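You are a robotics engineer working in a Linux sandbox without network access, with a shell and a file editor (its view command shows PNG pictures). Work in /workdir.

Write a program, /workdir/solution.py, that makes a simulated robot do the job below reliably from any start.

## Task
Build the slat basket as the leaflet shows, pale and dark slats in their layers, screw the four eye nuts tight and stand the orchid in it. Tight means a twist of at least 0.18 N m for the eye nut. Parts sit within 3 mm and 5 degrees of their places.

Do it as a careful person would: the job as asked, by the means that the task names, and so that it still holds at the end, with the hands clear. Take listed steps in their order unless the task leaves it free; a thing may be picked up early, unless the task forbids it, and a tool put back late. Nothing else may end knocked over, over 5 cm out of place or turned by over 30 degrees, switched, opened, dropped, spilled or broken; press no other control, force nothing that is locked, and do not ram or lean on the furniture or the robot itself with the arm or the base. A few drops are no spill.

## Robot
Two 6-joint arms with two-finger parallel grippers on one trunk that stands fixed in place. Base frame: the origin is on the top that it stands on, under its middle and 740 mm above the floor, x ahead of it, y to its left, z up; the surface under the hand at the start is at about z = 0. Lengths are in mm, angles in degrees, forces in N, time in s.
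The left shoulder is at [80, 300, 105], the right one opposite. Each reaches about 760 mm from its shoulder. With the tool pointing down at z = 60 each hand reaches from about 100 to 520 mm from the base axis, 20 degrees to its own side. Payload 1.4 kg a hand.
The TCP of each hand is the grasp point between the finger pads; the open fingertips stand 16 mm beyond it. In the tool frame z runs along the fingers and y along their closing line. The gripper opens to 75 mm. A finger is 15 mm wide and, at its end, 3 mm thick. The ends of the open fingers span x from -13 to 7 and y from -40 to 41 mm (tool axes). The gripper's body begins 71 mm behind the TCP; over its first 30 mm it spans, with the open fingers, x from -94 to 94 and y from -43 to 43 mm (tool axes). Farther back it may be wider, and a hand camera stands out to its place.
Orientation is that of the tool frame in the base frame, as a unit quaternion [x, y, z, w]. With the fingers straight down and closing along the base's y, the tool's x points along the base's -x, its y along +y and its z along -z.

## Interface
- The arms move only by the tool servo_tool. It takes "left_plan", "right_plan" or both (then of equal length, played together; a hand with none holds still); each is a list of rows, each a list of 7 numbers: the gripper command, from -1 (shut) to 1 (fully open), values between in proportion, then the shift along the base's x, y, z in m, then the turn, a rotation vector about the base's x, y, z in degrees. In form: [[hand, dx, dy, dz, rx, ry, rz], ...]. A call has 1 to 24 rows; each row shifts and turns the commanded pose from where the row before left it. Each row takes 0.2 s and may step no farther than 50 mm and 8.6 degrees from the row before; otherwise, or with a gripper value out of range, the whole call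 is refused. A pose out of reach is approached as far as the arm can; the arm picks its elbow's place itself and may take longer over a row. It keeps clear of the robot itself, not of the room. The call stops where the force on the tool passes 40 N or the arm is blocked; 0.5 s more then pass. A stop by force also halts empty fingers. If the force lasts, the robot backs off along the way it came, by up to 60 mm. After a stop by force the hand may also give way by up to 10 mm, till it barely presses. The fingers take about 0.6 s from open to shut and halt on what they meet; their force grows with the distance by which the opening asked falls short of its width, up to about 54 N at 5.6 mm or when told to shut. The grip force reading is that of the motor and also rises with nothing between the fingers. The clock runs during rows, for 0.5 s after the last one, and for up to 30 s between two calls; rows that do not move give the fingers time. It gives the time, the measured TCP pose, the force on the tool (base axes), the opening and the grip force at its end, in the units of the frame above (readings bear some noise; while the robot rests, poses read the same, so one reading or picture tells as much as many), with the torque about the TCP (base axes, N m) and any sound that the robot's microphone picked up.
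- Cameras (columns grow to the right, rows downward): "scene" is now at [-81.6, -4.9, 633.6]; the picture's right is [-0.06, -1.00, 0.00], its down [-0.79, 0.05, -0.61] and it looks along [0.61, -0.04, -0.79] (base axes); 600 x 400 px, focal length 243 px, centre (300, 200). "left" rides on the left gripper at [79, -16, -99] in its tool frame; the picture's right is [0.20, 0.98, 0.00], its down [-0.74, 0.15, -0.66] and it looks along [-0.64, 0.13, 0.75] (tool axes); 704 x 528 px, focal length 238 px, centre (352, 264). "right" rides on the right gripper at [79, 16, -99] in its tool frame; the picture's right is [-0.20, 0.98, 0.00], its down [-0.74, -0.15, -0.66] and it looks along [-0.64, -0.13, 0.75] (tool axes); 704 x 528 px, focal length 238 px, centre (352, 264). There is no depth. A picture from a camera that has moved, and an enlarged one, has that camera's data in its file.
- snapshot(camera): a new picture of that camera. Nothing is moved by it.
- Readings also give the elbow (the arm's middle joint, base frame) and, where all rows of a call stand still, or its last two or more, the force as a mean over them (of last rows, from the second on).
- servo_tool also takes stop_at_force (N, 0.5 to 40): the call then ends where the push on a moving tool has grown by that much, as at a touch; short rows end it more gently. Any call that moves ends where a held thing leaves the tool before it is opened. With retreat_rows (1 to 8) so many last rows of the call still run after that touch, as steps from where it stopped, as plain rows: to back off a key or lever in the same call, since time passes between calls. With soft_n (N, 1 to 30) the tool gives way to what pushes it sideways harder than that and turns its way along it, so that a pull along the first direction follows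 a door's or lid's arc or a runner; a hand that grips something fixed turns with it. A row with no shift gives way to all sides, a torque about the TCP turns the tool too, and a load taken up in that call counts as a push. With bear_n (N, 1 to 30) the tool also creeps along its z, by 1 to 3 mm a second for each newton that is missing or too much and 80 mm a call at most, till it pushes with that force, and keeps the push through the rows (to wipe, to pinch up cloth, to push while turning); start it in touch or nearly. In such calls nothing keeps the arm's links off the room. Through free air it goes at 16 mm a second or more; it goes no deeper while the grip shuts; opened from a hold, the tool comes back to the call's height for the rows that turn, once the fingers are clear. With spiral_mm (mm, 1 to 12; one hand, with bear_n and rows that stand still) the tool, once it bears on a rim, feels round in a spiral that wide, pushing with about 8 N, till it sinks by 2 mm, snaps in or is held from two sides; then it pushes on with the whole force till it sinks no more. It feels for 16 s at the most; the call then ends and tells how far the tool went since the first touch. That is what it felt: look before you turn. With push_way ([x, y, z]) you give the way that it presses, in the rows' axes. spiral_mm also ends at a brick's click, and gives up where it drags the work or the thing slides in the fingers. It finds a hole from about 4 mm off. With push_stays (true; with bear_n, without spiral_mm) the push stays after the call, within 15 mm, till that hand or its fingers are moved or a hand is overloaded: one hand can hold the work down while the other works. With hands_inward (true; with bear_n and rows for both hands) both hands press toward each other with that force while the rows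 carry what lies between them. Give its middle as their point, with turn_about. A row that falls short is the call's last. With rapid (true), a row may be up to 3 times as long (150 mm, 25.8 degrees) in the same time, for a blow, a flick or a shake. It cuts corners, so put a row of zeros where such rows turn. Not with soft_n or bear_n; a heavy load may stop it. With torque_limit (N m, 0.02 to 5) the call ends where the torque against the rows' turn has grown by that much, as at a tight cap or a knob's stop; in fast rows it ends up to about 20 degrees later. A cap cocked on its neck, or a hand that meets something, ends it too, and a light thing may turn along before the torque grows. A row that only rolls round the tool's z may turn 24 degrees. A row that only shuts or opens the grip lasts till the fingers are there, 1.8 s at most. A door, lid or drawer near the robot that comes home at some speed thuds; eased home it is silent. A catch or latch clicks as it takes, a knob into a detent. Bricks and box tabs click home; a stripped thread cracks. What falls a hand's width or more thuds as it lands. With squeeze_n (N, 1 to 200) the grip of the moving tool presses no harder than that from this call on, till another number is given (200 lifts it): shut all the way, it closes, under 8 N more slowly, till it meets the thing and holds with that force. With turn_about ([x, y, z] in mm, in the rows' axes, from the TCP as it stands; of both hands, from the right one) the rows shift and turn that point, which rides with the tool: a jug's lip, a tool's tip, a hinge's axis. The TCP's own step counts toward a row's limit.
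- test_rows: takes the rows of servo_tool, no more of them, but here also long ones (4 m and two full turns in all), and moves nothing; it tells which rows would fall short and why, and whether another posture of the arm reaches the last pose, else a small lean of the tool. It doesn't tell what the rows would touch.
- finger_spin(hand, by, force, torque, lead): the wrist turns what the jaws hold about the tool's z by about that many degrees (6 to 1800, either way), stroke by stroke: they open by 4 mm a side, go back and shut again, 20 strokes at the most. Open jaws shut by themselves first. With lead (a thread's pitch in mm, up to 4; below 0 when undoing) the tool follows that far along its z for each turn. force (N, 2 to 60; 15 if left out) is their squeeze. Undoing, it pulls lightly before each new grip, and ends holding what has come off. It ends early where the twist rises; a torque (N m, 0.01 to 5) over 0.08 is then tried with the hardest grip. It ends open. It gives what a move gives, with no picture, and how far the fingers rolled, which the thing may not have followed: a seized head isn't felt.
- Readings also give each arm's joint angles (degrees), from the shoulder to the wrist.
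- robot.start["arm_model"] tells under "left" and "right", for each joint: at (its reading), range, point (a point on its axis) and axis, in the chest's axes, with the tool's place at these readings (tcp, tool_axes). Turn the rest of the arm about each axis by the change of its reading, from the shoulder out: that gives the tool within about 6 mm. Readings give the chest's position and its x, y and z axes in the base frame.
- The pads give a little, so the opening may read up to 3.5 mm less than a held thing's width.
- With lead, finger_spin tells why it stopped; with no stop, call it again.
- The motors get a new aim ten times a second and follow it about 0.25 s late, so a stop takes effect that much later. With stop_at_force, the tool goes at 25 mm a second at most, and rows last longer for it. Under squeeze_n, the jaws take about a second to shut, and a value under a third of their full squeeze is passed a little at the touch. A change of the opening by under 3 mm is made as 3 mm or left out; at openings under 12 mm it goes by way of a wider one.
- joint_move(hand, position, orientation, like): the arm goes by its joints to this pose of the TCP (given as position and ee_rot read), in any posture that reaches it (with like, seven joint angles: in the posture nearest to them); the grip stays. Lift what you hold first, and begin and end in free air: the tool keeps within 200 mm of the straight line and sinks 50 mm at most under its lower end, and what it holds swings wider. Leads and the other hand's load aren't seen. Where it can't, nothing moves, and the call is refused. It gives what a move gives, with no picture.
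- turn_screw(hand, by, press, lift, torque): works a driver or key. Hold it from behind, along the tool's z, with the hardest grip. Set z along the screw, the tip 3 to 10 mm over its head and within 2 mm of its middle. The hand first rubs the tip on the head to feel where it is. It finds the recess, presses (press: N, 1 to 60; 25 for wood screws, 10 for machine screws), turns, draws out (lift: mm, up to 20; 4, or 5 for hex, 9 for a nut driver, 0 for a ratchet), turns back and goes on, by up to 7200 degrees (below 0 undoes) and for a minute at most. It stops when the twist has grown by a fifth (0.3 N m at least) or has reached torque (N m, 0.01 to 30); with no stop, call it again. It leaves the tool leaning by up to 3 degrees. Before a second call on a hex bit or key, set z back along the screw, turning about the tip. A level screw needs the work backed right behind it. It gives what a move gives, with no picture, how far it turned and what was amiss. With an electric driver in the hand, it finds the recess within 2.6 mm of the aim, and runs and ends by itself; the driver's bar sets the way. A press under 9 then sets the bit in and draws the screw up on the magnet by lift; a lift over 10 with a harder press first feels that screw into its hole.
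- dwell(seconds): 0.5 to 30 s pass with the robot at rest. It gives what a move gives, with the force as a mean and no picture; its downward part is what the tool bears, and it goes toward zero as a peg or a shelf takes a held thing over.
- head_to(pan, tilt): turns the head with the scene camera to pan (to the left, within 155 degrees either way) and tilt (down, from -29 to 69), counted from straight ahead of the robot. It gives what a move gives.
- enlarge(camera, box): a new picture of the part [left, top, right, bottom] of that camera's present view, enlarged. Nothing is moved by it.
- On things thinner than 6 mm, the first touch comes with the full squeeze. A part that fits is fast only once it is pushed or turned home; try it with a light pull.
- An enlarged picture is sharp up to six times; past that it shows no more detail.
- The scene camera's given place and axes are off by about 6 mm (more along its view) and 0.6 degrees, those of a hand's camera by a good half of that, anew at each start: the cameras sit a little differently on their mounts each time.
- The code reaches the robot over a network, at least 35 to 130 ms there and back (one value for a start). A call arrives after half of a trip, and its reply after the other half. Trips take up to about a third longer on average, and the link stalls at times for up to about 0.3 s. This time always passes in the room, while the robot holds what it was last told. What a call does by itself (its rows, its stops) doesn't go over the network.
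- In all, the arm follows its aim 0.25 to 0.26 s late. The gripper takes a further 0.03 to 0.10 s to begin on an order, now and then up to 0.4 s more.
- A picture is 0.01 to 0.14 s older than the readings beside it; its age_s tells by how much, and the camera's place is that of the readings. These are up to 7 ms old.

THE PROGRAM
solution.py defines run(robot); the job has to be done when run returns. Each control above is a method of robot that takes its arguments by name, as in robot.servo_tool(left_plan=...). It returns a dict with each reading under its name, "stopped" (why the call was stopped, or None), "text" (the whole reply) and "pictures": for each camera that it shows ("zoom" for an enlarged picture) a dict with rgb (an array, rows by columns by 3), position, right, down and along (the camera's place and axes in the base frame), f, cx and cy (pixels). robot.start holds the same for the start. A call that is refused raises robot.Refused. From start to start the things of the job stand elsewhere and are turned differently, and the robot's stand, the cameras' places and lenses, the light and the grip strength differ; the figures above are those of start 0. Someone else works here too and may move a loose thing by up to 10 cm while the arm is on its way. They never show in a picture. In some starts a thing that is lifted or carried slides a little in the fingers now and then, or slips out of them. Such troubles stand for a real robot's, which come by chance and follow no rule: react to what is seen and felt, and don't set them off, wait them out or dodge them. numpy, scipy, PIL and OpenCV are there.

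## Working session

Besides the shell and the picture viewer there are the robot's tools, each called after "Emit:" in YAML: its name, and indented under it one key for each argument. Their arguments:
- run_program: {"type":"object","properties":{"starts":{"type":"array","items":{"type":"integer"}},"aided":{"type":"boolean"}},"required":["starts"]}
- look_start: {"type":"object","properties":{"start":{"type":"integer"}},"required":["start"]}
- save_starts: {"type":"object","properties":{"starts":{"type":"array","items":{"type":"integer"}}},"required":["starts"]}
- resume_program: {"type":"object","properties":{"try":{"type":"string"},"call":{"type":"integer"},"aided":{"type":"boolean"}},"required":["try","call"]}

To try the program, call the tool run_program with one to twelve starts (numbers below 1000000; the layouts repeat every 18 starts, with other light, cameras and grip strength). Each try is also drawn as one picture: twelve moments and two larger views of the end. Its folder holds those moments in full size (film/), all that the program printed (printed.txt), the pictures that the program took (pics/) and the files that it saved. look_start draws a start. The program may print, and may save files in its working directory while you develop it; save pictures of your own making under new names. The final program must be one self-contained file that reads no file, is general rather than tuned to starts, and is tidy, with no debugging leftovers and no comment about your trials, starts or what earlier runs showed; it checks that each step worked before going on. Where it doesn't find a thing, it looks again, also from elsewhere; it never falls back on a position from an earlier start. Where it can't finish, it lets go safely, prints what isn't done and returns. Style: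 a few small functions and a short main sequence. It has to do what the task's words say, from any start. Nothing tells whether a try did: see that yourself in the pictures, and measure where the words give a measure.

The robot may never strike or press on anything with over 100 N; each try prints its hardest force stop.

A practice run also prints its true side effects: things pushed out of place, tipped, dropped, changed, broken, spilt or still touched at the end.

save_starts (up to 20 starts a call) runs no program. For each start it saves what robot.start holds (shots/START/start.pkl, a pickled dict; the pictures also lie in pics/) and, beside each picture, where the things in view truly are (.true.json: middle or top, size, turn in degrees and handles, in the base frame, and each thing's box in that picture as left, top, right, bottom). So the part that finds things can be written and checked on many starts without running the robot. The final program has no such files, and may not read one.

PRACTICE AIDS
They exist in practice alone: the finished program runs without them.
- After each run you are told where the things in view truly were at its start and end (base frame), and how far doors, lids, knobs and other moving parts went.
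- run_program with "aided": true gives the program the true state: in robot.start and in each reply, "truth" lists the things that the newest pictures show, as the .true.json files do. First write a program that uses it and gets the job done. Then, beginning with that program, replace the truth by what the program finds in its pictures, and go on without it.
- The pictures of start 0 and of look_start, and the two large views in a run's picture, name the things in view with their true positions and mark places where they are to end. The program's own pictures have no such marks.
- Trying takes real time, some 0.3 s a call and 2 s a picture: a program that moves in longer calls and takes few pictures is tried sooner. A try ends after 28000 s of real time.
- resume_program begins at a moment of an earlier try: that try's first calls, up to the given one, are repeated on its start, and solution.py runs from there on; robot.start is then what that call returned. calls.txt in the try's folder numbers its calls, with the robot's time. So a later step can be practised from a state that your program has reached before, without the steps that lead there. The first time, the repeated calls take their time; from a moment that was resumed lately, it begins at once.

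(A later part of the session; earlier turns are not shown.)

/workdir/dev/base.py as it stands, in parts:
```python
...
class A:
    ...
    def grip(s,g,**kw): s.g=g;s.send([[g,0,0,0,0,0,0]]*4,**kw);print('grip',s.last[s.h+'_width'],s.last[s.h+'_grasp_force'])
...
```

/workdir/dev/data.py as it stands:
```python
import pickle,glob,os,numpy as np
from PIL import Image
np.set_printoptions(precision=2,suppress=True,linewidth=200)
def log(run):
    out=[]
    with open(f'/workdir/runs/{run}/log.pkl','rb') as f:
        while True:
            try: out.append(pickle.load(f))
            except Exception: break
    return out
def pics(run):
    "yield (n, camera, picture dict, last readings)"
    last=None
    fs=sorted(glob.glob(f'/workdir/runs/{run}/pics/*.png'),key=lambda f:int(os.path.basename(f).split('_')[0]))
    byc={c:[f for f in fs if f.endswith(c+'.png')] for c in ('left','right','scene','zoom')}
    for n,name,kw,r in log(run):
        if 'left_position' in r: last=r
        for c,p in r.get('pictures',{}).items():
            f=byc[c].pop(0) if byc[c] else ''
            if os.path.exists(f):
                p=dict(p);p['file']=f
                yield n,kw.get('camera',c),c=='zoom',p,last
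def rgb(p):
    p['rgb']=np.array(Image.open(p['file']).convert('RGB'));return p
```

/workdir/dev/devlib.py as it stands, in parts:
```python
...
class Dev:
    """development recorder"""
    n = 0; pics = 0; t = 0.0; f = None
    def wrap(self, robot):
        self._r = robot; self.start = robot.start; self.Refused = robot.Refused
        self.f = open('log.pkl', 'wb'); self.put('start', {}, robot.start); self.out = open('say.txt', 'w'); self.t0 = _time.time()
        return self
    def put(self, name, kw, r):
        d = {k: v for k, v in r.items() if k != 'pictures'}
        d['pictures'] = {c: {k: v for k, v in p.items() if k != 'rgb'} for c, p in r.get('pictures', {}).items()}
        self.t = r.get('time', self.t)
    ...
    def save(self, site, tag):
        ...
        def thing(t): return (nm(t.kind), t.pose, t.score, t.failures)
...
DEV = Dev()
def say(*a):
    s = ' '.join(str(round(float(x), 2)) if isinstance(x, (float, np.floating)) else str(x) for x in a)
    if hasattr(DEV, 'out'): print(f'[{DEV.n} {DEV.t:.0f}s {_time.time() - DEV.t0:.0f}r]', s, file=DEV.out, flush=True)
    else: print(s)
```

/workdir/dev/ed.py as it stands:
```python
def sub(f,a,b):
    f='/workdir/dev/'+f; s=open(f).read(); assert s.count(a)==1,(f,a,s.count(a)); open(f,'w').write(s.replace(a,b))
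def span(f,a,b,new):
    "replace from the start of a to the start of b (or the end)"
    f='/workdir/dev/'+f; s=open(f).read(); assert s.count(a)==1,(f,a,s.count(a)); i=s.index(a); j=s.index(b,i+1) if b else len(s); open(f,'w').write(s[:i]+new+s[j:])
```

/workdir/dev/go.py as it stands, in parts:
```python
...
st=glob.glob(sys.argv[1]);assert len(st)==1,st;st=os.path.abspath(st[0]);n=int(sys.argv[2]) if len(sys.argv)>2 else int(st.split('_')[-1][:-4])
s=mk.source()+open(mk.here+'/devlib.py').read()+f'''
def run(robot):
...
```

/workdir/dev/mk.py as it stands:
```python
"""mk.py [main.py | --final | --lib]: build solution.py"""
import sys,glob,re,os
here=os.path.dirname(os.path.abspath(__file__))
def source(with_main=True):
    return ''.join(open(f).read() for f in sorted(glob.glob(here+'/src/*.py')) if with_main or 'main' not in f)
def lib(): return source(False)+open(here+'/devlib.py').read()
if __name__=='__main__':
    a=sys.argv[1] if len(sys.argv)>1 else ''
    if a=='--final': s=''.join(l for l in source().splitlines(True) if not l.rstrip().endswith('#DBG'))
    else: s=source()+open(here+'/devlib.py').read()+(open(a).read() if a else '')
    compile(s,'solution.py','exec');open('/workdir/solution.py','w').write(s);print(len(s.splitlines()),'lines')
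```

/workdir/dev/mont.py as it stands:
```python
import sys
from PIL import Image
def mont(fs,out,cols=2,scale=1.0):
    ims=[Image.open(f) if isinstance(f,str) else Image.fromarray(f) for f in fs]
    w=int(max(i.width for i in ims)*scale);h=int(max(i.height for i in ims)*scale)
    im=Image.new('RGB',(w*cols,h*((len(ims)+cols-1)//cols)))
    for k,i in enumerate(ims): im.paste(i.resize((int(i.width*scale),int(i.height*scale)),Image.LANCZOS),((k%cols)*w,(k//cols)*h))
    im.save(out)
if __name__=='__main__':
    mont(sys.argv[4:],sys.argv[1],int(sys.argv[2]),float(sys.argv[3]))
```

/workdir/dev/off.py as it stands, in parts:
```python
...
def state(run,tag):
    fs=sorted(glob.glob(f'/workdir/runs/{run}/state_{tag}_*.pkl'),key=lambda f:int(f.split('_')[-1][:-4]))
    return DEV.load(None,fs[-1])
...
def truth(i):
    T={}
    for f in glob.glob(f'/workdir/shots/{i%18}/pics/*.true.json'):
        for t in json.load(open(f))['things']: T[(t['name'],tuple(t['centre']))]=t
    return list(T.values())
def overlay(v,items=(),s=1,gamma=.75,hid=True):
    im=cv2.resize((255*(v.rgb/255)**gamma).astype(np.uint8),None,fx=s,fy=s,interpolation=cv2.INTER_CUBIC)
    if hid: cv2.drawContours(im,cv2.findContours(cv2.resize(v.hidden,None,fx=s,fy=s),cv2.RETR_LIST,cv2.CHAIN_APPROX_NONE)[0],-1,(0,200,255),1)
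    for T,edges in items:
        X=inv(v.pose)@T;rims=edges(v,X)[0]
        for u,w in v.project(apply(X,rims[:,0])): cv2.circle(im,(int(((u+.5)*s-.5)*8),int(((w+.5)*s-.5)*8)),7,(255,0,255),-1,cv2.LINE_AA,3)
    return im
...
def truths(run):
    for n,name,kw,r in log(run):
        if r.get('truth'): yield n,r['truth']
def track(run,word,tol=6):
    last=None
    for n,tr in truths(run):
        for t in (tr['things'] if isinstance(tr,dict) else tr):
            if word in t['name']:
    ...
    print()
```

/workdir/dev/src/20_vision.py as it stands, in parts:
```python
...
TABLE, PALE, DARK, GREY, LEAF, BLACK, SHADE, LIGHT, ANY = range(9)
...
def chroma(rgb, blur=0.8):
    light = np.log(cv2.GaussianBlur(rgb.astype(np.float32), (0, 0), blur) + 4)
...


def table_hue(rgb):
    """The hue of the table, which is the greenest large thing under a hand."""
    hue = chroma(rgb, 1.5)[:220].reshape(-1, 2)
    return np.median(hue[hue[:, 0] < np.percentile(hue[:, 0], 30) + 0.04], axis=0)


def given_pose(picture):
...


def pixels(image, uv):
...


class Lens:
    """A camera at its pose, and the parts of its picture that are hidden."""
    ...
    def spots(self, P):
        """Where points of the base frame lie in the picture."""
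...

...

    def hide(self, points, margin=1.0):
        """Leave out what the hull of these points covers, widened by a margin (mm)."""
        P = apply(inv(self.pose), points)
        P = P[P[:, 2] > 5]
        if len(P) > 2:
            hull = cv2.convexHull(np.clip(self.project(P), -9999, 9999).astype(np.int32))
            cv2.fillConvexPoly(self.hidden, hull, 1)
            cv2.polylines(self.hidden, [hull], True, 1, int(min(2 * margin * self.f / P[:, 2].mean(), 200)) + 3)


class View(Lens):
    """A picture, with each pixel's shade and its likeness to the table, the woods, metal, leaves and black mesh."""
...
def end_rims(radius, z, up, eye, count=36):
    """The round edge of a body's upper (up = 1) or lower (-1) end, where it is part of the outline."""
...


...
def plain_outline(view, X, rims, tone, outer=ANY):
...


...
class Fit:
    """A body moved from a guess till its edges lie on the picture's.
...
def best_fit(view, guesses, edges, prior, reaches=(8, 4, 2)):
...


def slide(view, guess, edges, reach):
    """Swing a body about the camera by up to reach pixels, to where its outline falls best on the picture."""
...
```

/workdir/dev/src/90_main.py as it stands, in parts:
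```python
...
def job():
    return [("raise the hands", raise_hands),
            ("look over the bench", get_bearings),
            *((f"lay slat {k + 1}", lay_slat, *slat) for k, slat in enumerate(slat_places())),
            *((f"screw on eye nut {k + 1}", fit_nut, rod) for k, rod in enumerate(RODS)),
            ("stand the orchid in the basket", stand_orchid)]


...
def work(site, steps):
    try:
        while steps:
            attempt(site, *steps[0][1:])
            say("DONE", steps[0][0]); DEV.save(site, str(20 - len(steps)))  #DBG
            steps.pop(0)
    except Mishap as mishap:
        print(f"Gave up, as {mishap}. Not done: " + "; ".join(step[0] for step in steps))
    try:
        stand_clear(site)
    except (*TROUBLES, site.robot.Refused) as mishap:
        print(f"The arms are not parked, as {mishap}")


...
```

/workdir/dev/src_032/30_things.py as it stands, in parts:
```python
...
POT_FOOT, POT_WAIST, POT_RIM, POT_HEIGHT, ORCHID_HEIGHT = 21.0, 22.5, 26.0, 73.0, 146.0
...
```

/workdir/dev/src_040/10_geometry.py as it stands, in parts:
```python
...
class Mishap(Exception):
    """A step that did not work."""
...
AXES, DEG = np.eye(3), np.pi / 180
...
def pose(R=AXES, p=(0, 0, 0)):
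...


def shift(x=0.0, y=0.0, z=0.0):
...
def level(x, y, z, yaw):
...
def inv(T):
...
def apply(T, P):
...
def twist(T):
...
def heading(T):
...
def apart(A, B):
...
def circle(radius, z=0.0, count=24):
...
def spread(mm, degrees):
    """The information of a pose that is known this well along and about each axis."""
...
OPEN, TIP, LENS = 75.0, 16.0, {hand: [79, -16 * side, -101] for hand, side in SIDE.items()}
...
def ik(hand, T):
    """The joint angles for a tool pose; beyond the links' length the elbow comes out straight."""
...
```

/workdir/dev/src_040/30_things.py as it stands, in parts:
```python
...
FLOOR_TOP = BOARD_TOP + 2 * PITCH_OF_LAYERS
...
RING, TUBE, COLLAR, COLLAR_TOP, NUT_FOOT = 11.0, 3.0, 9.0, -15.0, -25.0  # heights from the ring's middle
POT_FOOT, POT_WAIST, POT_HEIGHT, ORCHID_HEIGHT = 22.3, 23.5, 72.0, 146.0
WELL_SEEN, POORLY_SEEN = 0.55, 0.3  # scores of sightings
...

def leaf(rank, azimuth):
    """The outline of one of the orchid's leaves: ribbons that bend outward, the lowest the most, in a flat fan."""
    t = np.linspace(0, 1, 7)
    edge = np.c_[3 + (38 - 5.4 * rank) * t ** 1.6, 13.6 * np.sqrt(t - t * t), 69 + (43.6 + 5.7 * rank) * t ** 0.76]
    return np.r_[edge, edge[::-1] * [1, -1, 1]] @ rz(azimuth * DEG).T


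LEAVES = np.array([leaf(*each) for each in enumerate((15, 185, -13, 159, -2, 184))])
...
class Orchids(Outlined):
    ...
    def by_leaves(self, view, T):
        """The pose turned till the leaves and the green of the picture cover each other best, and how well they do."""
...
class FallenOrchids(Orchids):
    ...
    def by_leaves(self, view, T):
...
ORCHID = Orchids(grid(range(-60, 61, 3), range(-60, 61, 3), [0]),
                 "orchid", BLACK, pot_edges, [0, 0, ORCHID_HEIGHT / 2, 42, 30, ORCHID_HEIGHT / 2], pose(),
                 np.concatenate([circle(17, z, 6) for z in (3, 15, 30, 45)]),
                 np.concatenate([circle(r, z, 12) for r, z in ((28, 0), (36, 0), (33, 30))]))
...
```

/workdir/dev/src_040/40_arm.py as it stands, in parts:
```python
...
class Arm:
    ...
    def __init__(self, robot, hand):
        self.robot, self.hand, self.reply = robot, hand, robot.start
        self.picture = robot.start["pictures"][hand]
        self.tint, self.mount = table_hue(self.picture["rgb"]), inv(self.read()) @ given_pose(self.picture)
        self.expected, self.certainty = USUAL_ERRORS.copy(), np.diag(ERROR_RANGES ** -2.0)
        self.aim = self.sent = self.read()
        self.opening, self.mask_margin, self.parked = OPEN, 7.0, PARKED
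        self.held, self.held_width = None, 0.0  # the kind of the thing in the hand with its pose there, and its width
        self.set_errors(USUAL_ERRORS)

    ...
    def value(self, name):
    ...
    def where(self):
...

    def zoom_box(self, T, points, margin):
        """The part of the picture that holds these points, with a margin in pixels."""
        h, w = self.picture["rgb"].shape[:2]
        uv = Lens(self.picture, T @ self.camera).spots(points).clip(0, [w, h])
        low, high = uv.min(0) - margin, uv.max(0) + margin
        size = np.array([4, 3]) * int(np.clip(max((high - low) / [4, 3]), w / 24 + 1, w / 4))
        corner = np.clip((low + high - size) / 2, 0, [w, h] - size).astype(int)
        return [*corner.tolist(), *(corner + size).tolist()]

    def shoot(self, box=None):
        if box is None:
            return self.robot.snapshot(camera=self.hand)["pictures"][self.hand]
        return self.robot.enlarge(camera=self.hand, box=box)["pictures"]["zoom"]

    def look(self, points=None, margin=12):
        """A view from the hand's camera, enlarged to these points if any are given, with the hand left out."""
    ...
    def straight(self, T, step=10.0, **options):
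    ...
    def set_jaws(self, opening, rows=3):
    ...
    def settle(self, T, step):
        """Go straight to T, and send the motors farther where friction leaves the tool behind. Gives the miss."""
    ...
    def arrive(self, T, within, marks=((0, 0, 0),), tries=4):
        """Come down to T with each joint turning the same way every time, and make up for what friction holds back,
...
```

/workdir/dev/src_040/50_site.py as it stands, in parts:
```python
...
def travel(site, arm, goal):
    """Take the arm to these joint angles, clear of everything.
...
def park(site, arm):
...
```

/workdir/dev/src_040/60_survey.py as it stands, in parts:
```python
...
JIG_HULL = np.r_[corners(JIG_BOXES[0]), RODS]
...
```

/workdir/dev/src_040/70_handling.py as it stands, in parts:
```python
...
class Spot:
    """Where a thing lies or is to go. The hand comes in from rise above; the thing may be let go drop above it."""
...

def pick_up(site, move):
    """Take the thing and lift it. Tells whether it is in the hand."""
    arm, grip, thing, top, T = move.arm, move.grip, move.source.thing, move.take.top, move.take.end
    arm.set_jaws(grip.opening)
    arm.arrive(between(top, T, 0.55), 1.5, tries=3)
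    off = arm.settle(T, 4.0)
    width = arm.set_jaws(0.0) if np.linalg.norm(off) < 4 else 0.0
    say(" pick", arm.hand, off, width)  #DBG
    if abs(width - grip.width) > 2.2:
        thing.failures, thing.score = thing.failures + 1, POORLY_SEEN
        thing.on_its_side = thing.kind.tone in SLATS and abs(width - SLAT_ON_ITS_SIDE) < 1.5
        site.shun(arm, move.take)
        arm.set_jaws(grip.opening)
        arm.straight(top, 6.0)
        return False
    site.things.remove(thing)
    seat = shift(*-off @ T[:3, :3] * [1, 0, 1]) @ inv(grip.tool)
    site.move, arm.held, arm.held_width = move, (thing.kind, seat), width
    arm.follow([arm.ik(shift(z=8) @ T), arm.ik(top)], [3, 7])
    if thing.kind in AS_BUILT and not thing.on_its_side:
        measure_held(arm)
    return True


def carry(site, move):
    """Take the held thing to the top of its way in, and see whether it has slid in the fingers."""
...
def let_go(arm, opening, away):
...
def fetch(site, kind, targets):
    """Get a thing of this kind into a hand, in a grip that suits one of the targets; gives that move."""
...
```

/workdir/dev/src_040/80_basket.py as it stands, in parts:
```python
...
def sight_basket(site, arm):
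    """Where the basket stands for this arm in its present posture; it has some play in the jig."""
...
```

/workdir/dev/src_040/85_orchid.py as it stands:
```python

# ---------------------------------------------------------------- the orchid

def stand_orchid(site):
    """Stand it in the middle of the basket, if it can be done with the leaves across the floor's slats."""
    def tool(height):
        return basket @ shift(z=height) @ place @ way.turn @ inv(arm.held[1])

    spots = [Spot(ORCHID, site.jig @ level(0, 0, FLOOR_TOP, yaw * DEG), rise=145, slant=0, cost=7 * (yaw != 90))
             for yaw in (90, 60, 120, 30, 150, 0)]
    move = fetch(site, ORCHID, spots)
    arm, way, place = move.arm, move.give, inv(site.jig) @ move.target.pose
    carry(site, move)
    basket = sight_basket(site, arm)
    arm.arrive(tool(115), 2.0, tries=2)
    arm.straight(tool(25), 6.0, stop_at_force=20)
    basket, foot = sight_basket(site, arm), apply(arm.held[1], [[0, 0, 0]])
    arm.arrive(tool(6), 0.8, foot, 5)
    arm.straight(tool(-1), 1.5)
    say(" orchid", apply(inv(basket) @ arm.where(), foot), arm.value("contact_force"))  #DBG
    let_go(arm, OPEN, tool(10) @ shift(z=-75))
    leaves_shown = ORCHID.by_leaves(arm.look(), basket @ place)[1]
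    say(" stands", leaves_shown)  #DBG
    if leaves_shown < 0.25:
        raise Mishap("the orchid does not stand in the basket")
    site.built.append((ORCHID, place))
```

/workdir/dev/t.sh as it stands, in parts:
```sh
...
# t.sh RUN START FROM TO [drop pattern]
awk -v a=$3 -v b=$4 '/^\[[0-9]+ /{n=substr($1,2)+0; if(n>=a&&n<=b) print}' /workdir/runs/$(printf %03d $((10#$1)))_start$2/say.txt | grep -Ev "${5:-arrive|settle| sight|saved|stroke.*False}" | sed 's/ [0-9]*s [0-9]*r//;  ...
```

View /tmp/m.png

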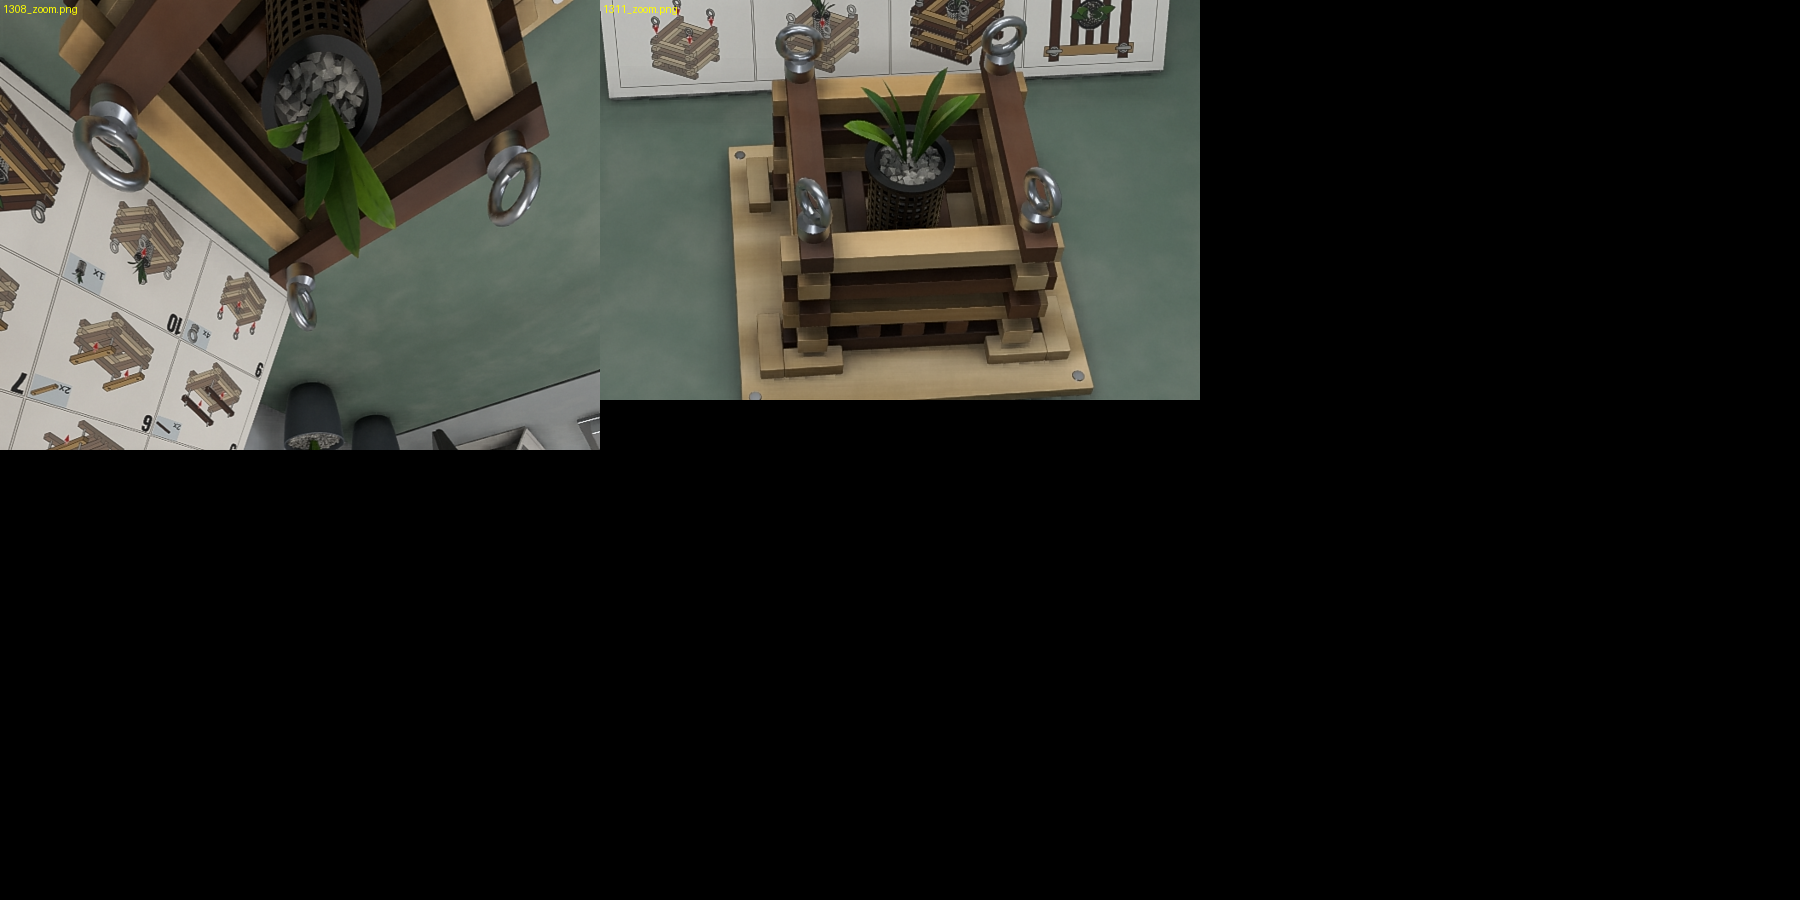

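```bash
cd /workdir/dev; cat > /tmp/a.py <<'EOF'
import sys; sys.path.insert(0,'/workdir/dev'); from off import *
run='041_start113'; site=state(run,'placed')
n,c,z,p,r=list(pics(run))[-1]; p['rgb']=np.array(Image.open(p['file']).convert('RGB'))
v=View(p,given_pose(p),table_hue(p['rgb'][200:]))
g=slide(v,site.jig,site.jig_edges,50); print(twist(inv(site.jig)@g))
f=Fit(v,g,site.jig_edges,spread(10,1.5),(12,8,5,3,2)); print(f.share,f.count,twist(inv(site.jig)@f.pose)/[1,1,1,DEG,DEG,DEG])
b=Fit(v,f.pose,site.basket_edges,spread([1.5,1.5,.3],[.1,.1,.6]),(4,3,2)); print(b.share,twist(inv(f.pose)@b.pose)/[1,1,1,DEG,DEG,DEG])
T,cov=ORCHID.by_leaves(v,b.pose@shift(z=FLOOR_TOP)); print(heading(inv(b.pose)@T)/DEG,cov)
s=5; im=overlay(v,[(f.pose,site.jig_edges)],s=s,gamma=.6)
for P in (*LEAVES,circle(25.5,72,60),circle(21,72,60)): cv2.polylines(im,[((v.spots(apply(T,P))+.5)*s*8-4).astype(np.int32)],True,(255,0,255),1,cv2.LINE_AA,3)
A=im[50*s:220*s,220*s:400*s]; B=cv2.resize(im,None,fx=.35,fy=.35,interpolation=cv2.INTER_AREA)
W=np.zeros((850,900+B.shape[1],3),np.uint8); W[:,:900]=A; W[:B.shape[0],900:]=B; Image.fromarray(W).save('/tmp/m.png')
for n,t in list(truths(run))[-1:]:
    for x in t: 
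        if 'orchid' in x['name']: print(x)
EOF
python3 /tmp/a.py
```

```text
[ 4.32 -0.37  3.22 -0.   -0.01  0.  ]
0.5990783410138248 651 [-0.23  1.04  8.14  0.78 -0.41 -0.84]
0.593065693430657 [ 0.07 -0.03 -0.09 -0.   -0.01 -0.08]
91.99999999999999 0.68233186
{'name': 'basket orchid', 'centre': [378.0, -103.0, 108.0], 'size': [79.0, 52.0, 144.0], 'yaw': 90.0, 'tilt': 0, 'foot_top_z': [36.0, 180.0]}
```

View /tmp/m.png

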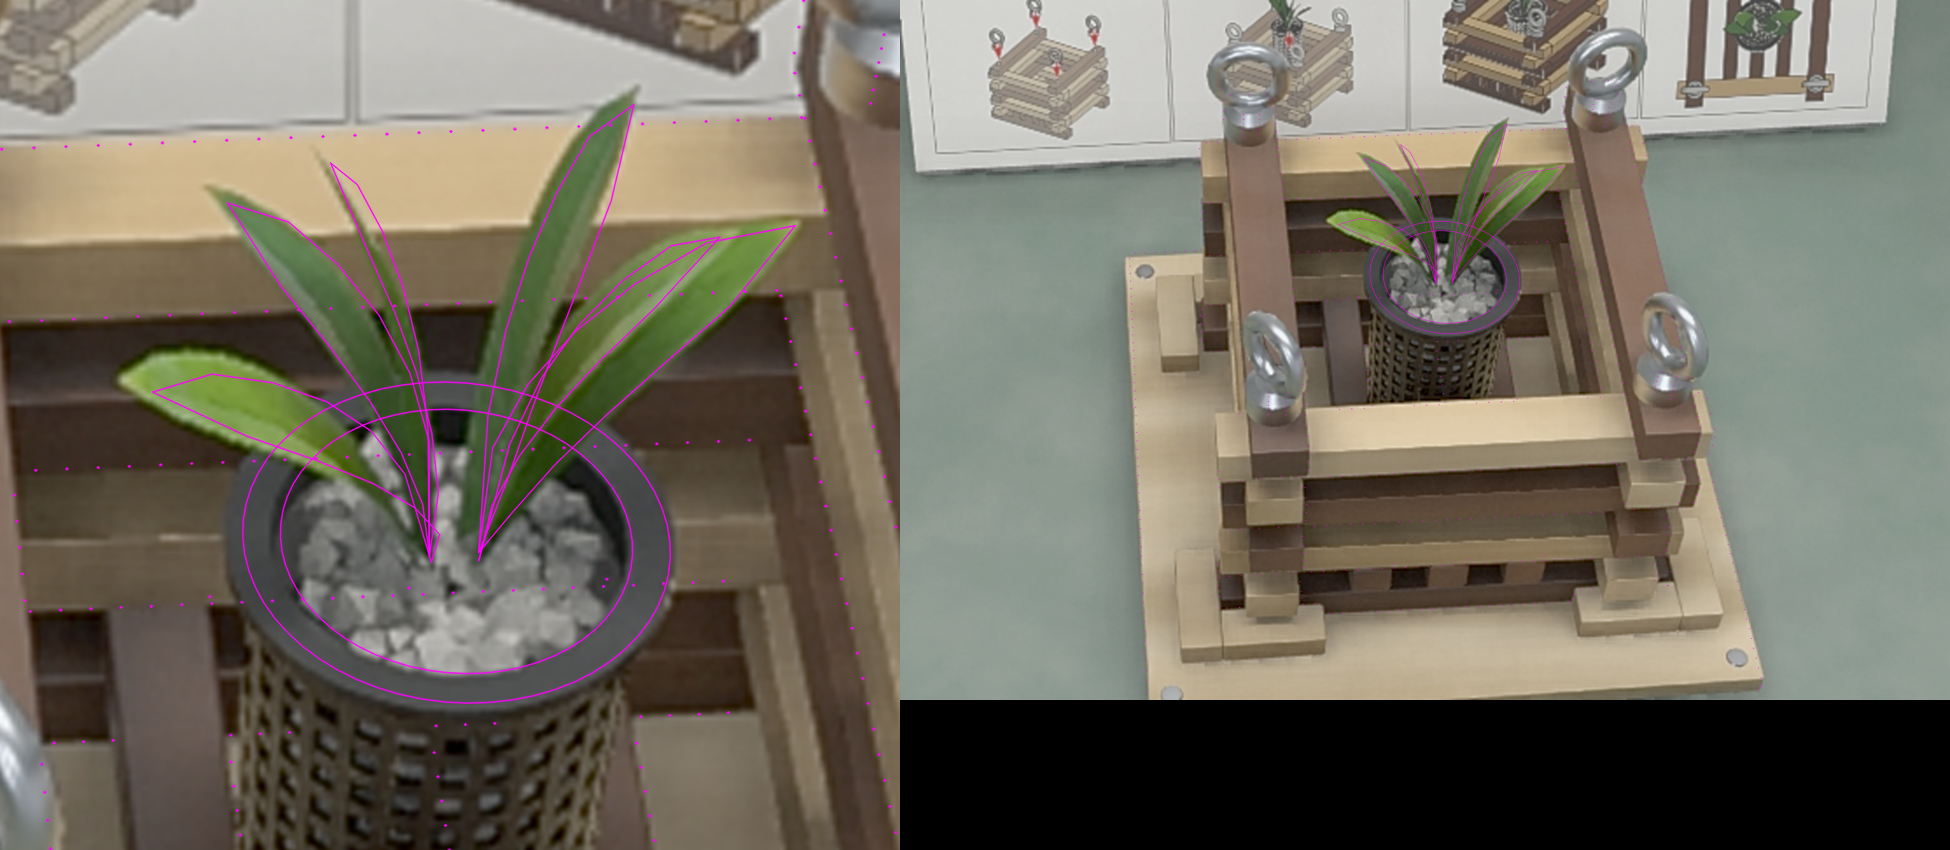

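```bash
cd /workdir/dev; cat > /tmp/e.py <<'EOF'
from ed import *
G,V,T,A,S,U,H,B,N,O,M=['src/'+f+'.py' for f in ('10_geometry','20_vision','30_things','40_arm','50_site','60_survey','70_handling','80_basket','82_nuts','85_orchid','90_main')]
sub(V,'''    """The hue of the table, which is the greenest large thing under a hand."""
    hue = chroma(rgb, 1.5)[:220].reshape(-1, 2)
''','''    """The hue of the table, which is the greenest large thing in the near part of a picture."""
    hue = chroma(rgb, 1.5).reshape(-1, 2)
''')
sub(A,'''table_hue(self.picture["rgb"]), inv''','''table_hue(self.picture["rgb"][:220]), inv''')
sub(V,'''    def hide(self, points, margin=1.0):''','''    def box_round(self, points, margin):
        """The part of the picture to enlarge for these points, with a margin in pixels."""
        full = np.array(self.hidden.shape[::-1])
        uv, parts = self.spots(points).clip(0, full), np.gcd(*full)
        low, high = uv.min(0) - margin, uv.max(0) + margin
        size = full // parts * int(np.clip(max((high - low) / full) * parts, parts / 6 + 1, parts))
        corner = np.clip((low + high - size) / 2, 0, full - size).astype(int)
        return [*corner.tolist(), *(corner + size).tolist()]

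    def hide(self, points, margin=1.0):''')
span(A,'''    def zoom_box(''','''    def shoot(''','''    def zoom_box(self, T, points, margin):
        return Lens(self.picture, T @ self.camera).box_round(points, margin)

''')
sub(T,'''POT_FOOT, POT_WAIST, POT_HEIGHT, ORCHID_HEIGHT = 22.3, 23.5, 72.0, 146.0''','''POT_FOOT, POT_WAIST, POT_RIM, POT_HEIGHT, ORCHID_HEIGHT = 22.3, 23.5, 26.3, 72.0, 146.0''')
sub(T,'''def leaf(rank, azimuth):''','''def pot_rim_edges(view, X):
    """The pot's rim from above, where with the gravel it makes a grey disc."""
    eye = inv(X)[:3, 3]
    far, near = end_rims(POT_RIM, POT_HEIGHT, 1, eye, 72), end_rims(POT_RIM, POT_HEIGHT - 2, -1, eye, 72)
    return plain_outline(view, X, np.r_[far, near], GREY)


def leaf(rank, azimuth):''')
open('/workdir/dev/'+O,'w').write('''

# ---------------------------------------------------------------- the orchid

def drawn_back(T):
    """Where the open hand is clear of the leaves, for a tool pose on the pot."""
    return shift(z=10) @ T @ shift(z=-75)


def set_orchid_down(arm, place, seat):
    T = place @ inv(seat)
    arm.arrive(shift(z=6) @ T, 0.8, [seat[:3, 3]], 5)
    arm.straight(shift(z=-1) @ T, 1.5)
    say(" orchid", (inv(place) @ arm.where() @ seat)[:3, 3], arm.value("contact_force"))  #DBG
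    let_go(arm, OPEN, drawn_back(T))


def stand_orchid(site):
    """Stand it in the middle of the basket, if it can be done with the leaves across the floor's slats."""
    spots = [Spot(ORCHID, site.jig @ level(0, 0, FLOOR_TOP, yaw * DEG), rise=145, slant=0, cost=7 * (yaw != 90))
             for yaw in (90, 60, 120, 30, 150, 0)]
    move = fetch(site, ORCHID, spots)
    carry(site, move)
    arm, seat, place = move.arm, move.arm.held[1], inv(site.jig) @ move.target.pose @ move.give.turn
    T = sight_basket(site, arm) @ place @ inv(seat)
    arm.arrive(shift(z=115) @ T, 2.0, tries=2)
    arm.straight(shift(z=25) @ T, 6.0, stop_at_force=20)
    sighted = sight_basket(site, arm) @ place
    sighted = shift(*DEV.wrong) @ sighted  #DBG
    set_orchid_down(arm, sighted, seat)
    leaves_shown = ORCHID.by_leaves(arm.look(), sighted)[1]
    say(" stands", leaves_shown)  #DBG
    if leaves_shown < 0.25:
        raise Mishap("the orchid does not stand in the basket")
    site.built.append((ORCHID, place))


def look_from_head(site, points):
    whole = site.robot.snapshot(camera="scene")["pictures"]["scene"]
    box = Lens(whole, given_pose(whole)).box_round(points, 10)
    picture = site.robot.enlarge(camera="scene", box=box)["pictures"]["zoom"]
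    return View(picture, given_pose(picture), table_hue(picture["rgb"][200:]))


def sight_orchid(site, view, place):
    """Where in the basket the orchid stands."""
    jig = Fit(view, slide(view, site.jig, site.jig_edges, 50), site.jig_edges, spread(10, 1.5), (12, 8, 5, 3, 2))
    guesses = [jig.pose @ shift(*aside) @ place for aside in np.r_[np.zeros((1, 3)), circle(5, 0, 6)]]
    pot = best_fit(view, guesses, pot_rim_edges, spread([6, 6, 0.05], 0.05), (6, 4, 3, 2))
    say(" head", jig.share, pot.share, (inv(jig.pose) @ pot.pose)[:3, 3] - place[:3, 3])  #DBG
    if min(jig.share, pot.share) < 0.4:
        raise Mishap("the orchid's pot does not show in the basket")
    return inv(jig.pose) @ pot.pose


def shift_orchid(site, arm, stands, place):
    """Take the standing orchid once more, and move it by just as much as it is off its place."""
    tool = site.move.grip.tool
    travel(site, arm, arm.ik(drawn_back(site.jig @ stands @ tool)))
    basket = sight_basket(site, arm)
    T = basket @ stands @ tool
    off = arm.settle(T, 4.0)
    say(" again", off)  #DBG
    if np.linalg.norm(off) > 4 or abs(arm.set_jaws(0.0) - site.move.grip.width) > 2.2:
        raise Mishap("the orchid could not be gripped in the basket")
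    set_orchid_down(arm, basket @ place, seat_in_hand(tool, T, off))


def centre_orchid(site):
    """A hand's camera judges the held pot's distance poorly, so the head checks where it has come to stand."""
    arm, place = site.move.arm, site.built[-1][1]
    for within in (1.8, 2.0, 2.3, 2.6):
        park(site, arm)
        stands = sight_orchid(site, look_from_head(site, apply(site.jig, JIG_HULL)), place)
        if apart(stands, place) < within:
            return
        shift_orchid(site, arm, stands, place)
    raise Mishap("the orchid does not come to the basket's middle")
''')
sub(H,'''    seat = shift(*-off @ T[:3, :3] * [1, 0, 1]) @ inv(grip.tool)
    site.move, arm.held, arm.held_width = move, (thing.kind, seat), width
''','''    site.move, arm.held, arm.held_width = move, (thing.kind, seat_in_hand(grip.tool, T, off)), width
''')
sub(H,'''def pick_up(site, move):''','''def seat_in_hand(tool, T, off):
    """A thing's pose in a hand that has shut this far off the pose T; along their closing line the jaws centre it."""
    return shift(*-off @ T[:3, :3] * [1, 0, 1]) @ inv(tool)


def pick_up(site, move):''')
sub(M,'''            ("stand the orchid in the basket", stand_orchid)]''','''            ("stand the orchid in the basket", stand_orchid),
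            ("centre the orchid", centre_orchid)]''')
sub(M,'''str(20 - len(steps))''','''str(21 - len(steps))''')
sub('devlib.py','''n = 0; pics = 0;''','''wrong = (0, 0, 0); n = 0; pics = 0;''')
EOF
PYTHONPATH=. python3 /tmp/e.py; cat > /tmp/a.py <<'EOF'
import sys; sys.path.insert(0,'/workdir/dev'); from off import *
run='041_start113'; site=state(run,'placed')
n,c,z,p,r=list(pics(run))[-1]; p['rgb']=np.array(Image.open(p['file']).convert('RGB'))
v=View(p,given_pose(p),table_hue(p['rgb'][200:]))
place=site.built[-1][1]
st=sight_orchid(site,v,place)
jig = Fit(v, slide(v, site.jig, site.jig_edges, 50), site.jig_edges, spread(10, 1.5), (12, 8, 5, 3, 2))
s=6; im=overlay(v,[(jig.pose@st,pot_rim_edges)],s=s,gamma=.6)
A=im[110*s:215*s,250*s:370*s]
B=cv2.resize((255*v.like[110:215,250:370][...,[GREY,DARK,PALE]]).astype(np.uint8),None,fx=s,fy=s)
Image.fromarray(np.hstack([A,B])).save('/tmp/m.png')
EOF
python3 /tmp/a.py
```

```text
 head 0.6 0.62 [1.01 0.34 0.  ]
```

View /tmp/m.png

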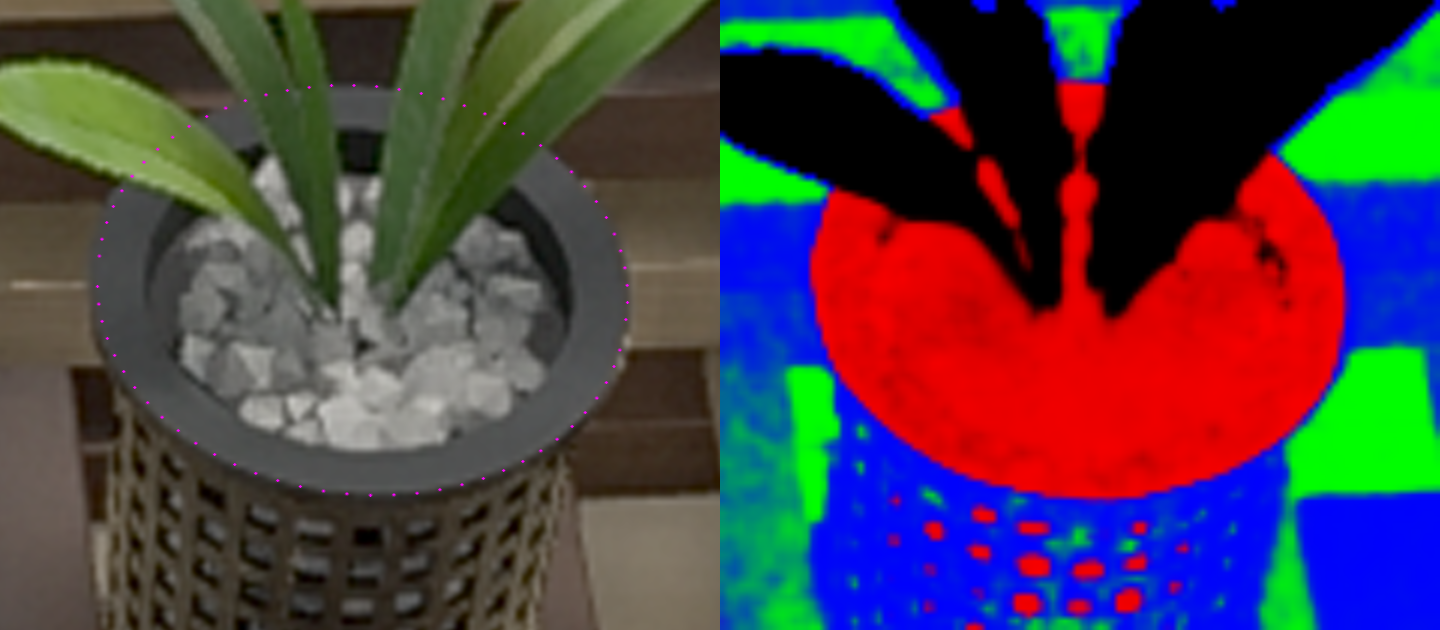

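```bash
cd /workdir/dev; sed -i 's/22.3, 23.5, 26.3, 72.0/22.3, 23.5, 26.8, 72.0/; s/POT_HEIGHT - 2, -1, eye, 72/POT_HEIGHT - 2.5, -1, eye, 72/' src/30_things.py; python3 /tmp/a.py; python3 go.py '../runs/039_start113/state_18_*.pkl' <<'EOF'
DEV.wrong = (3, 3, 0)
work(site, job()[-2:])
EOF
```

```text
 head 0.6 0.67 [1.92 0.61 0.  ]
resume at 1206
```

Emit:
resume_program:
  try: "039_start113"
  call: 1206
  aided: true

```text
start 113: the program ran to its end; ended at 2711 s after 44 calls; force stops 0; side effects: none; picture: runs/042_start113/film.png
truly, at the start (base frame, mm): pale slat middle [171.0, -27.0, 7.0], turned -164.0 degrees; pale slat middle [225.0, 110.0, 7.0], turned 6.0 degrees; pale slat middle [300.0, 164.0, 7.0], turned 1.0 degrees; pale slat middle [323.0, 205.0, 7.0], turned -1.0 degrees; dark slat middle [198.0, -226.0, 7.0], turned 0.0 degrees; dark slat middle [207.0, -304.0, 7.0], turned 13.0 degrees; dark slat middle [328.0, -363.0, 7.0], turned -4.0 degrees; dark slat middle [278.0, -539.0, 7.0], turned -154.0 degrees; pale slat middle [155.0, 230.0, 7.0], turned 102.0 degrees; pale slat middle [420.0, 355.0, 7.0], turned 56.0 degrees; pale slat middle [435.0, 85.0, 7.0], turned 85.0 degrees; pale slat middle [499.0, 170.0, 7.0], turned 96.0 degrees; dark slat middle [234.0, -428.0, 7.0], turned 16.0 degrees; dark slat middle [477.0, -405.0, 7.0], turned 2.0 degrees; basket orchid middle [473.0, -479.0, 72.0], turned -14.0 degrees; eye nut middle [360.0, -416.0, 7.0], turned -9.0 degrees
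truly, at the end (base frame, mm): pale slat middle [316.0, -105.0, 44.0], turned -91.0 degrees; pale slat middle [377.0, -168.0, 30.0], turned -1.0 degrees; pale slat middle [440.0, -107.0, 44.0], turned 88.0 degrees; pale slat middle [377.0, -168.0, 86.0], turned 179.0 degrees; dark slat middle [316.0, -105.0, 72.0], turned 89.0 degrees; dark slat middle [376.0, -168.0, 114.0], turned -1.0 degrees; dark slat middle [380.0, -44.0, 58.0], turned -1.0 degrees; dark slat middle [439.0, -107.0, 72.0], turned -91.0 degrees; pale slat middle [440.0, -107.0, 100.0], turned 89.0 degrees; pale slat middle [316.0, -104.0, 100.0], turned -91.0 degrees; pale slat middle [380.0, -43.0, 30.0], turned -1.0 degrees; pale slat middle [380.0, -43.0, 86.0], turned 179.0 degrees; dark slat middle [376.0, -168.0, 58.0], turned -1.0 degrees; dark slat middle [378.0, -44.0, 114.0], turned -1.0 degrees; basket orchid middle [376.0, -103.0, 108.0], turned 90.0 degrees; eye nut middle [317.0, -42.0, 140.0], turned -149.0 degrees
```

```bash
cd /workdir/dev; cut -c1-150 ../runs/042_start113/say.txt | tail -22; cat > /tmp/a.py <<'EOF'
import sys; sys.path.insert(0,'/workdir/dev'); from off import *
import off
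track('042_start113','orchid',0.5)
S=[]
for run,tag in (('041_start113','placed'),('042_start113','20')):
    site=state(run,tag)
    for n,c,z,p,r in pics(run):
        if c=='zoom' or z:
            p['rgb']=np.array(Image.open(p['file']).convert('RGB'))
            if p['rgb'].shape[0]==400: S.append((site,View(p,given_pose(p),table_hue(p['rgb'][200:]))))
for R_,dz in ((26.3,2),(26.8,2.5),(26.8,0),(26.3,0),(26.5,0)):
    def pe(view,X):
        eye = inv(X)[:3, 3]
        return plain_outline(view, X, np.r_[end_rims(R_, POT_HEIGHT, 1, eye, 72), end_rims(R_, POT_HEIGHT - dz, -1, eye, 72)], GREY)
    off.pot_rim_edges=pe; print(R_,dz)
    for site,v in S: sight_orchid(site,v,site.built[-1][1])
EOF
python3 /tmp/a.py
```

```text
[1220 2643s 25r]  sight 0.72 223 [-0.06  1.45 -3.    0.05 -0.   -0.6 ] 0.7 214 [ 0.02  0.02 -0.02  0.02 -0.   -0.14]
[1221 2646s 27r]   arrive 2.28 [-1.34 -0.89 -4.64]
[1222 2648s 29r]   arrive 0.51 [ 0.03  0.21 -1.34]
[1224 2653s 34r]  sight 0.4 279 [ 0.38 -0.38 -1.08  0.52  0.24  0.01] 0.52 229 [ 0.57 -0.49  0.22 -0.11  0.01 -1.15]
[1225 2655s 36r]   arrive 1.84 [-1.47 -0.1   3.15]
[1226 2657s 38r]   arrive 0.86 [-0.68  0.47  0.7 ]
[1227 2659s 39r]   arrive 0.44 [ 0.13 -0.41  0.24]
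[1228 2660s 40r]  orchid [-0.29 -0.57  0.14] [-0.3 -0.5 -0.6]
[1231 2665s 44r]  stands 0.78
[1231 2665s 44r] DONE stand the orchid in the basket
[1231 2665s 44r] saved 19 1231
[1235 2674s 49r]  head 0.62 0.68 [4.45 3.6  0.  ]
[1238 2683s 54r]  sight 0.52 461 [-1.68 -0.64 -0.    0.01  0.17 -0.81] 0.5 413 [ 0.01  0.03 -0.02  0.01  0.02 -0.05]
[1239 2688s 56r]   settle [ 0.54 -0.38  2.61] [-0.6 -0.3  1.2]
[1240 2690s 57r]   settle [-0.54 -0.49 -0.39] [-0.4  0.4  0.4]
[1240 2690s 57r]  again [-0.54 -0.49 -0.39]
[1242 2693s 62r]   arrive 4.7 [-3.67 -2.12 -5.79]
[1243 2695s 63r]   arrive 0.68 [-0.5  -0.16  1.22]
[1244 2697s 65r]  orchid [0.03 0.1  0.28] [ 0.3 -0.3 -0.2]
[1250 2710s 73r]  head 0.61 0.74 [-0.47 -0.05 -0.  ]
[1250 2710s 73r] DONE centre the orchid
[1250 2710s 73r] saved 20 1250
0 [ 473. -479.   72.] None | 1214 [ 474. -478.   72.] None | 1215 [ 448. -459.  112.] None | 1217 [ 369. -190.  246.] None | 1218 [ 377. -106.  250.] None | 1221 [ 377. -100.  216.] None | 1222 [379. -99. 219.] None | 1223 [ 378. -100.  130.] None | 1225 [380. -98. 117.] None | 1226 [381. -97. 115.] None | 1227 [381. -98. 115.] None | 1228 [382. -98. 109.] None | 1229 [381. -99. 108.] None | 1241 [382. -99. 108.] None | 1242 [ 374. -103.  109.] None | 1243 [ 376. -103.  116.] None | 1244 [ 376. -103.  109.] None | 1245 [ 376. -103.  108.] None | 
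26.3 2
 head 0.6 0.62 [1.01 0.34 0.  ]
 head 0.62 0.67 [3.51 3.55 0.  ]
 head 0.61 0.68 [-1.44 -0.1   0.  ]
26.8 2.5
 head 0.6 0.67 [1.92 0.61 0.  ]
 head 0.62 0.68 [4.45 3.6  0.  ]
 head 0.61 0.74 [-0.47 -0.05 -0.  ]
26.8 0
 head 0.6 0.72 [-0.05  0.82  0.  ]
 head 0.62 0.72 [2.53 3.93 0.  ]
 head 0.61 0.69 [-2.46  0.3   0.  ]
26.3 0
 head 0.6 0.56 [-0.51  0.34  0.  ]
 head 0.62 0.6 [1.98 3.5  0.  ]
 head 0.61 0.62 [-3.09  0.36  0.  ]
26.5 0
 head 0.6 0.67 [-0.38  0.65  0.  ]
 head 0.62 0.69 [2.16 3.74 0.  ]
 head 0.61 0.68 [-2.85  0.36  0.  ]
```

```bash
cd /workdir/dev; cat > /tmp/e.py <<'EOF'
from ed import *
span('src/30_things.py','''    eye = inv(X)[:3, 3]
    far, near = end_rims(POT_RIM''','''

def leaf(rank''','''    out = circle(1, 0, 72)
    return plain_outline(view, X, np.stack([circle(POT_RIM, POT_HEIGHT, 72), np.cross(AXES[2], out), out], 1), GREY)
''')
EOF
PYTHONPATH=. python3 /tmp/e.py; grep -E 'move|TROUBLE|DONE scr|walled|DONE lay slat 14' ../runs/039_start125/say.txt | grep -v 'slat (right|left)' | grep -E 'nut|orchid|upright|TROUBLE|DONE' | sed 's/ [0-9]*s [0-9]*r//; s/ Traceback.*//' | cut -c1-170; ls ../runs/039_start125 | grep -i trouble; python3 - <<'EOF'
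import sys; sys.path.insert(0,'/workdir/dev'); from off import *
for t in truth(17):
    if 'slat' not in t['name']: print(t['name'],t['centre'],t['yaw'])
EOF
```

```text
[535] DONE lay slat 14
[535] move eye nut right 1.99 [ 460.78 -518.56] [ 379.12 -309.5     5.3 ] [ 0.76 -1.41] 18.0 27.0 False
[551] move eye nut right 0.85 [ 379.12 -309.5 ] [ 364.14 -394.48   25.  ] [0.   3.18] 45.0 27.0 False
[565] move upright right 0.28 [ 364.14 -394.48] [ 312.   -169.03  153.8 ] [-2.57 11.26] 24.0 5.4 True
[689] DONE screw on eye nut 1
[689] move eye nut right 2.5 [ 250.63 -191.23] [ 379.12 -309.5     5.3 ] [  0.   -22.47] 10.0 18.0 False
[693] move eye nut left 3.69 [ 250.63 -191.23] [175.34  -7.38   5.3 ] [ -0.   -27.69] 40.0 18.0 False
[699] move eye nut left 6.05 [ 249.26 -191.15] [175.34  -7.38   5.3 ] [  2.17 -24.37] 20.51 18.0 False
[701] move eye nut right 6.31 [ 251.4  -189.93] [ 379.12 -309.5     5.3 ] [  2.11 -22.69] 14.11 18.0 False
[719] move eye nut right 0.75 [ 379.12 -309.5 ] [ 364.14 -394.48   25.  ] [0.   3.18] 45.0 27.0 False
[733] move upright right 0.29 [ 364.14 -394.48] [312.41 -45.03 153.8 ] [-2.57 11.26] 24.0 5.4 True
[875] DONE screw on eye nut 2
[875] move orchid right 1.96 [ 528.13 -407.93] [ 379.12 -309.5     0.  ] [-4.84 73.53] 42.01 50.5 False
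[879] move eye nut right 5.86 [ 599.97 -496.85] [ 364.14 -394.48    5.3 ] [ 6.03 -6.68] 46.0 39.5 False
[897] move eye nut right 1.15 [ 364.14 -394.48] [ 349.14 -308.45   25.  ] [0.   3.18] 45.0 27.0 False
[911] move upright right 0.54 [ 349.14 -308.45] [ 436.   -169.44  153.8 ] [-2.57 11.26] 24.0 5.4 True
[1040] DONE screw on eye nut 3
[1040] move orchid right 0.13 [ 526.99 -406.53] [ 379.12 -309.5     0.  ] [-4.37 74.56] 30.01 50.5 False
[1057] TROUBLE no eye nut can be gripped
[1058] TROUBLE no eye nut can be gripped
[1116] move eye nut right 5.74 [ 632.05 -404.22] [ 347.94 -434.58    5.3 ] [-6.03 -6.68] 46.0 39.5 False
[1135] move eye nut right 1.07 [ 347.94 -434.58] [ 299.69 -506.11   25.  ] [0.   3.18] 45.0 27.0 False
[1153] move upright right 0.97 [ 299.69 -506.11] [436.41 -45.44 153.8 ] [-4.97 11.01] 32.0 5.4 True
[1276] DONE screw on eye nut 4
[1276] move orchid right 1.37 [ 376.94 -308.64] [ 374.2  -107.24   35.8 ] [-4.31 74.16] 34.99 50.5 True
state_trouble_1057.pkl
state_trouble_1058.pkl
basket orchid [535.0, -407.0, 72.0] -17.0
eye nut [642.0, -406.0, 7.0] -126.0
```

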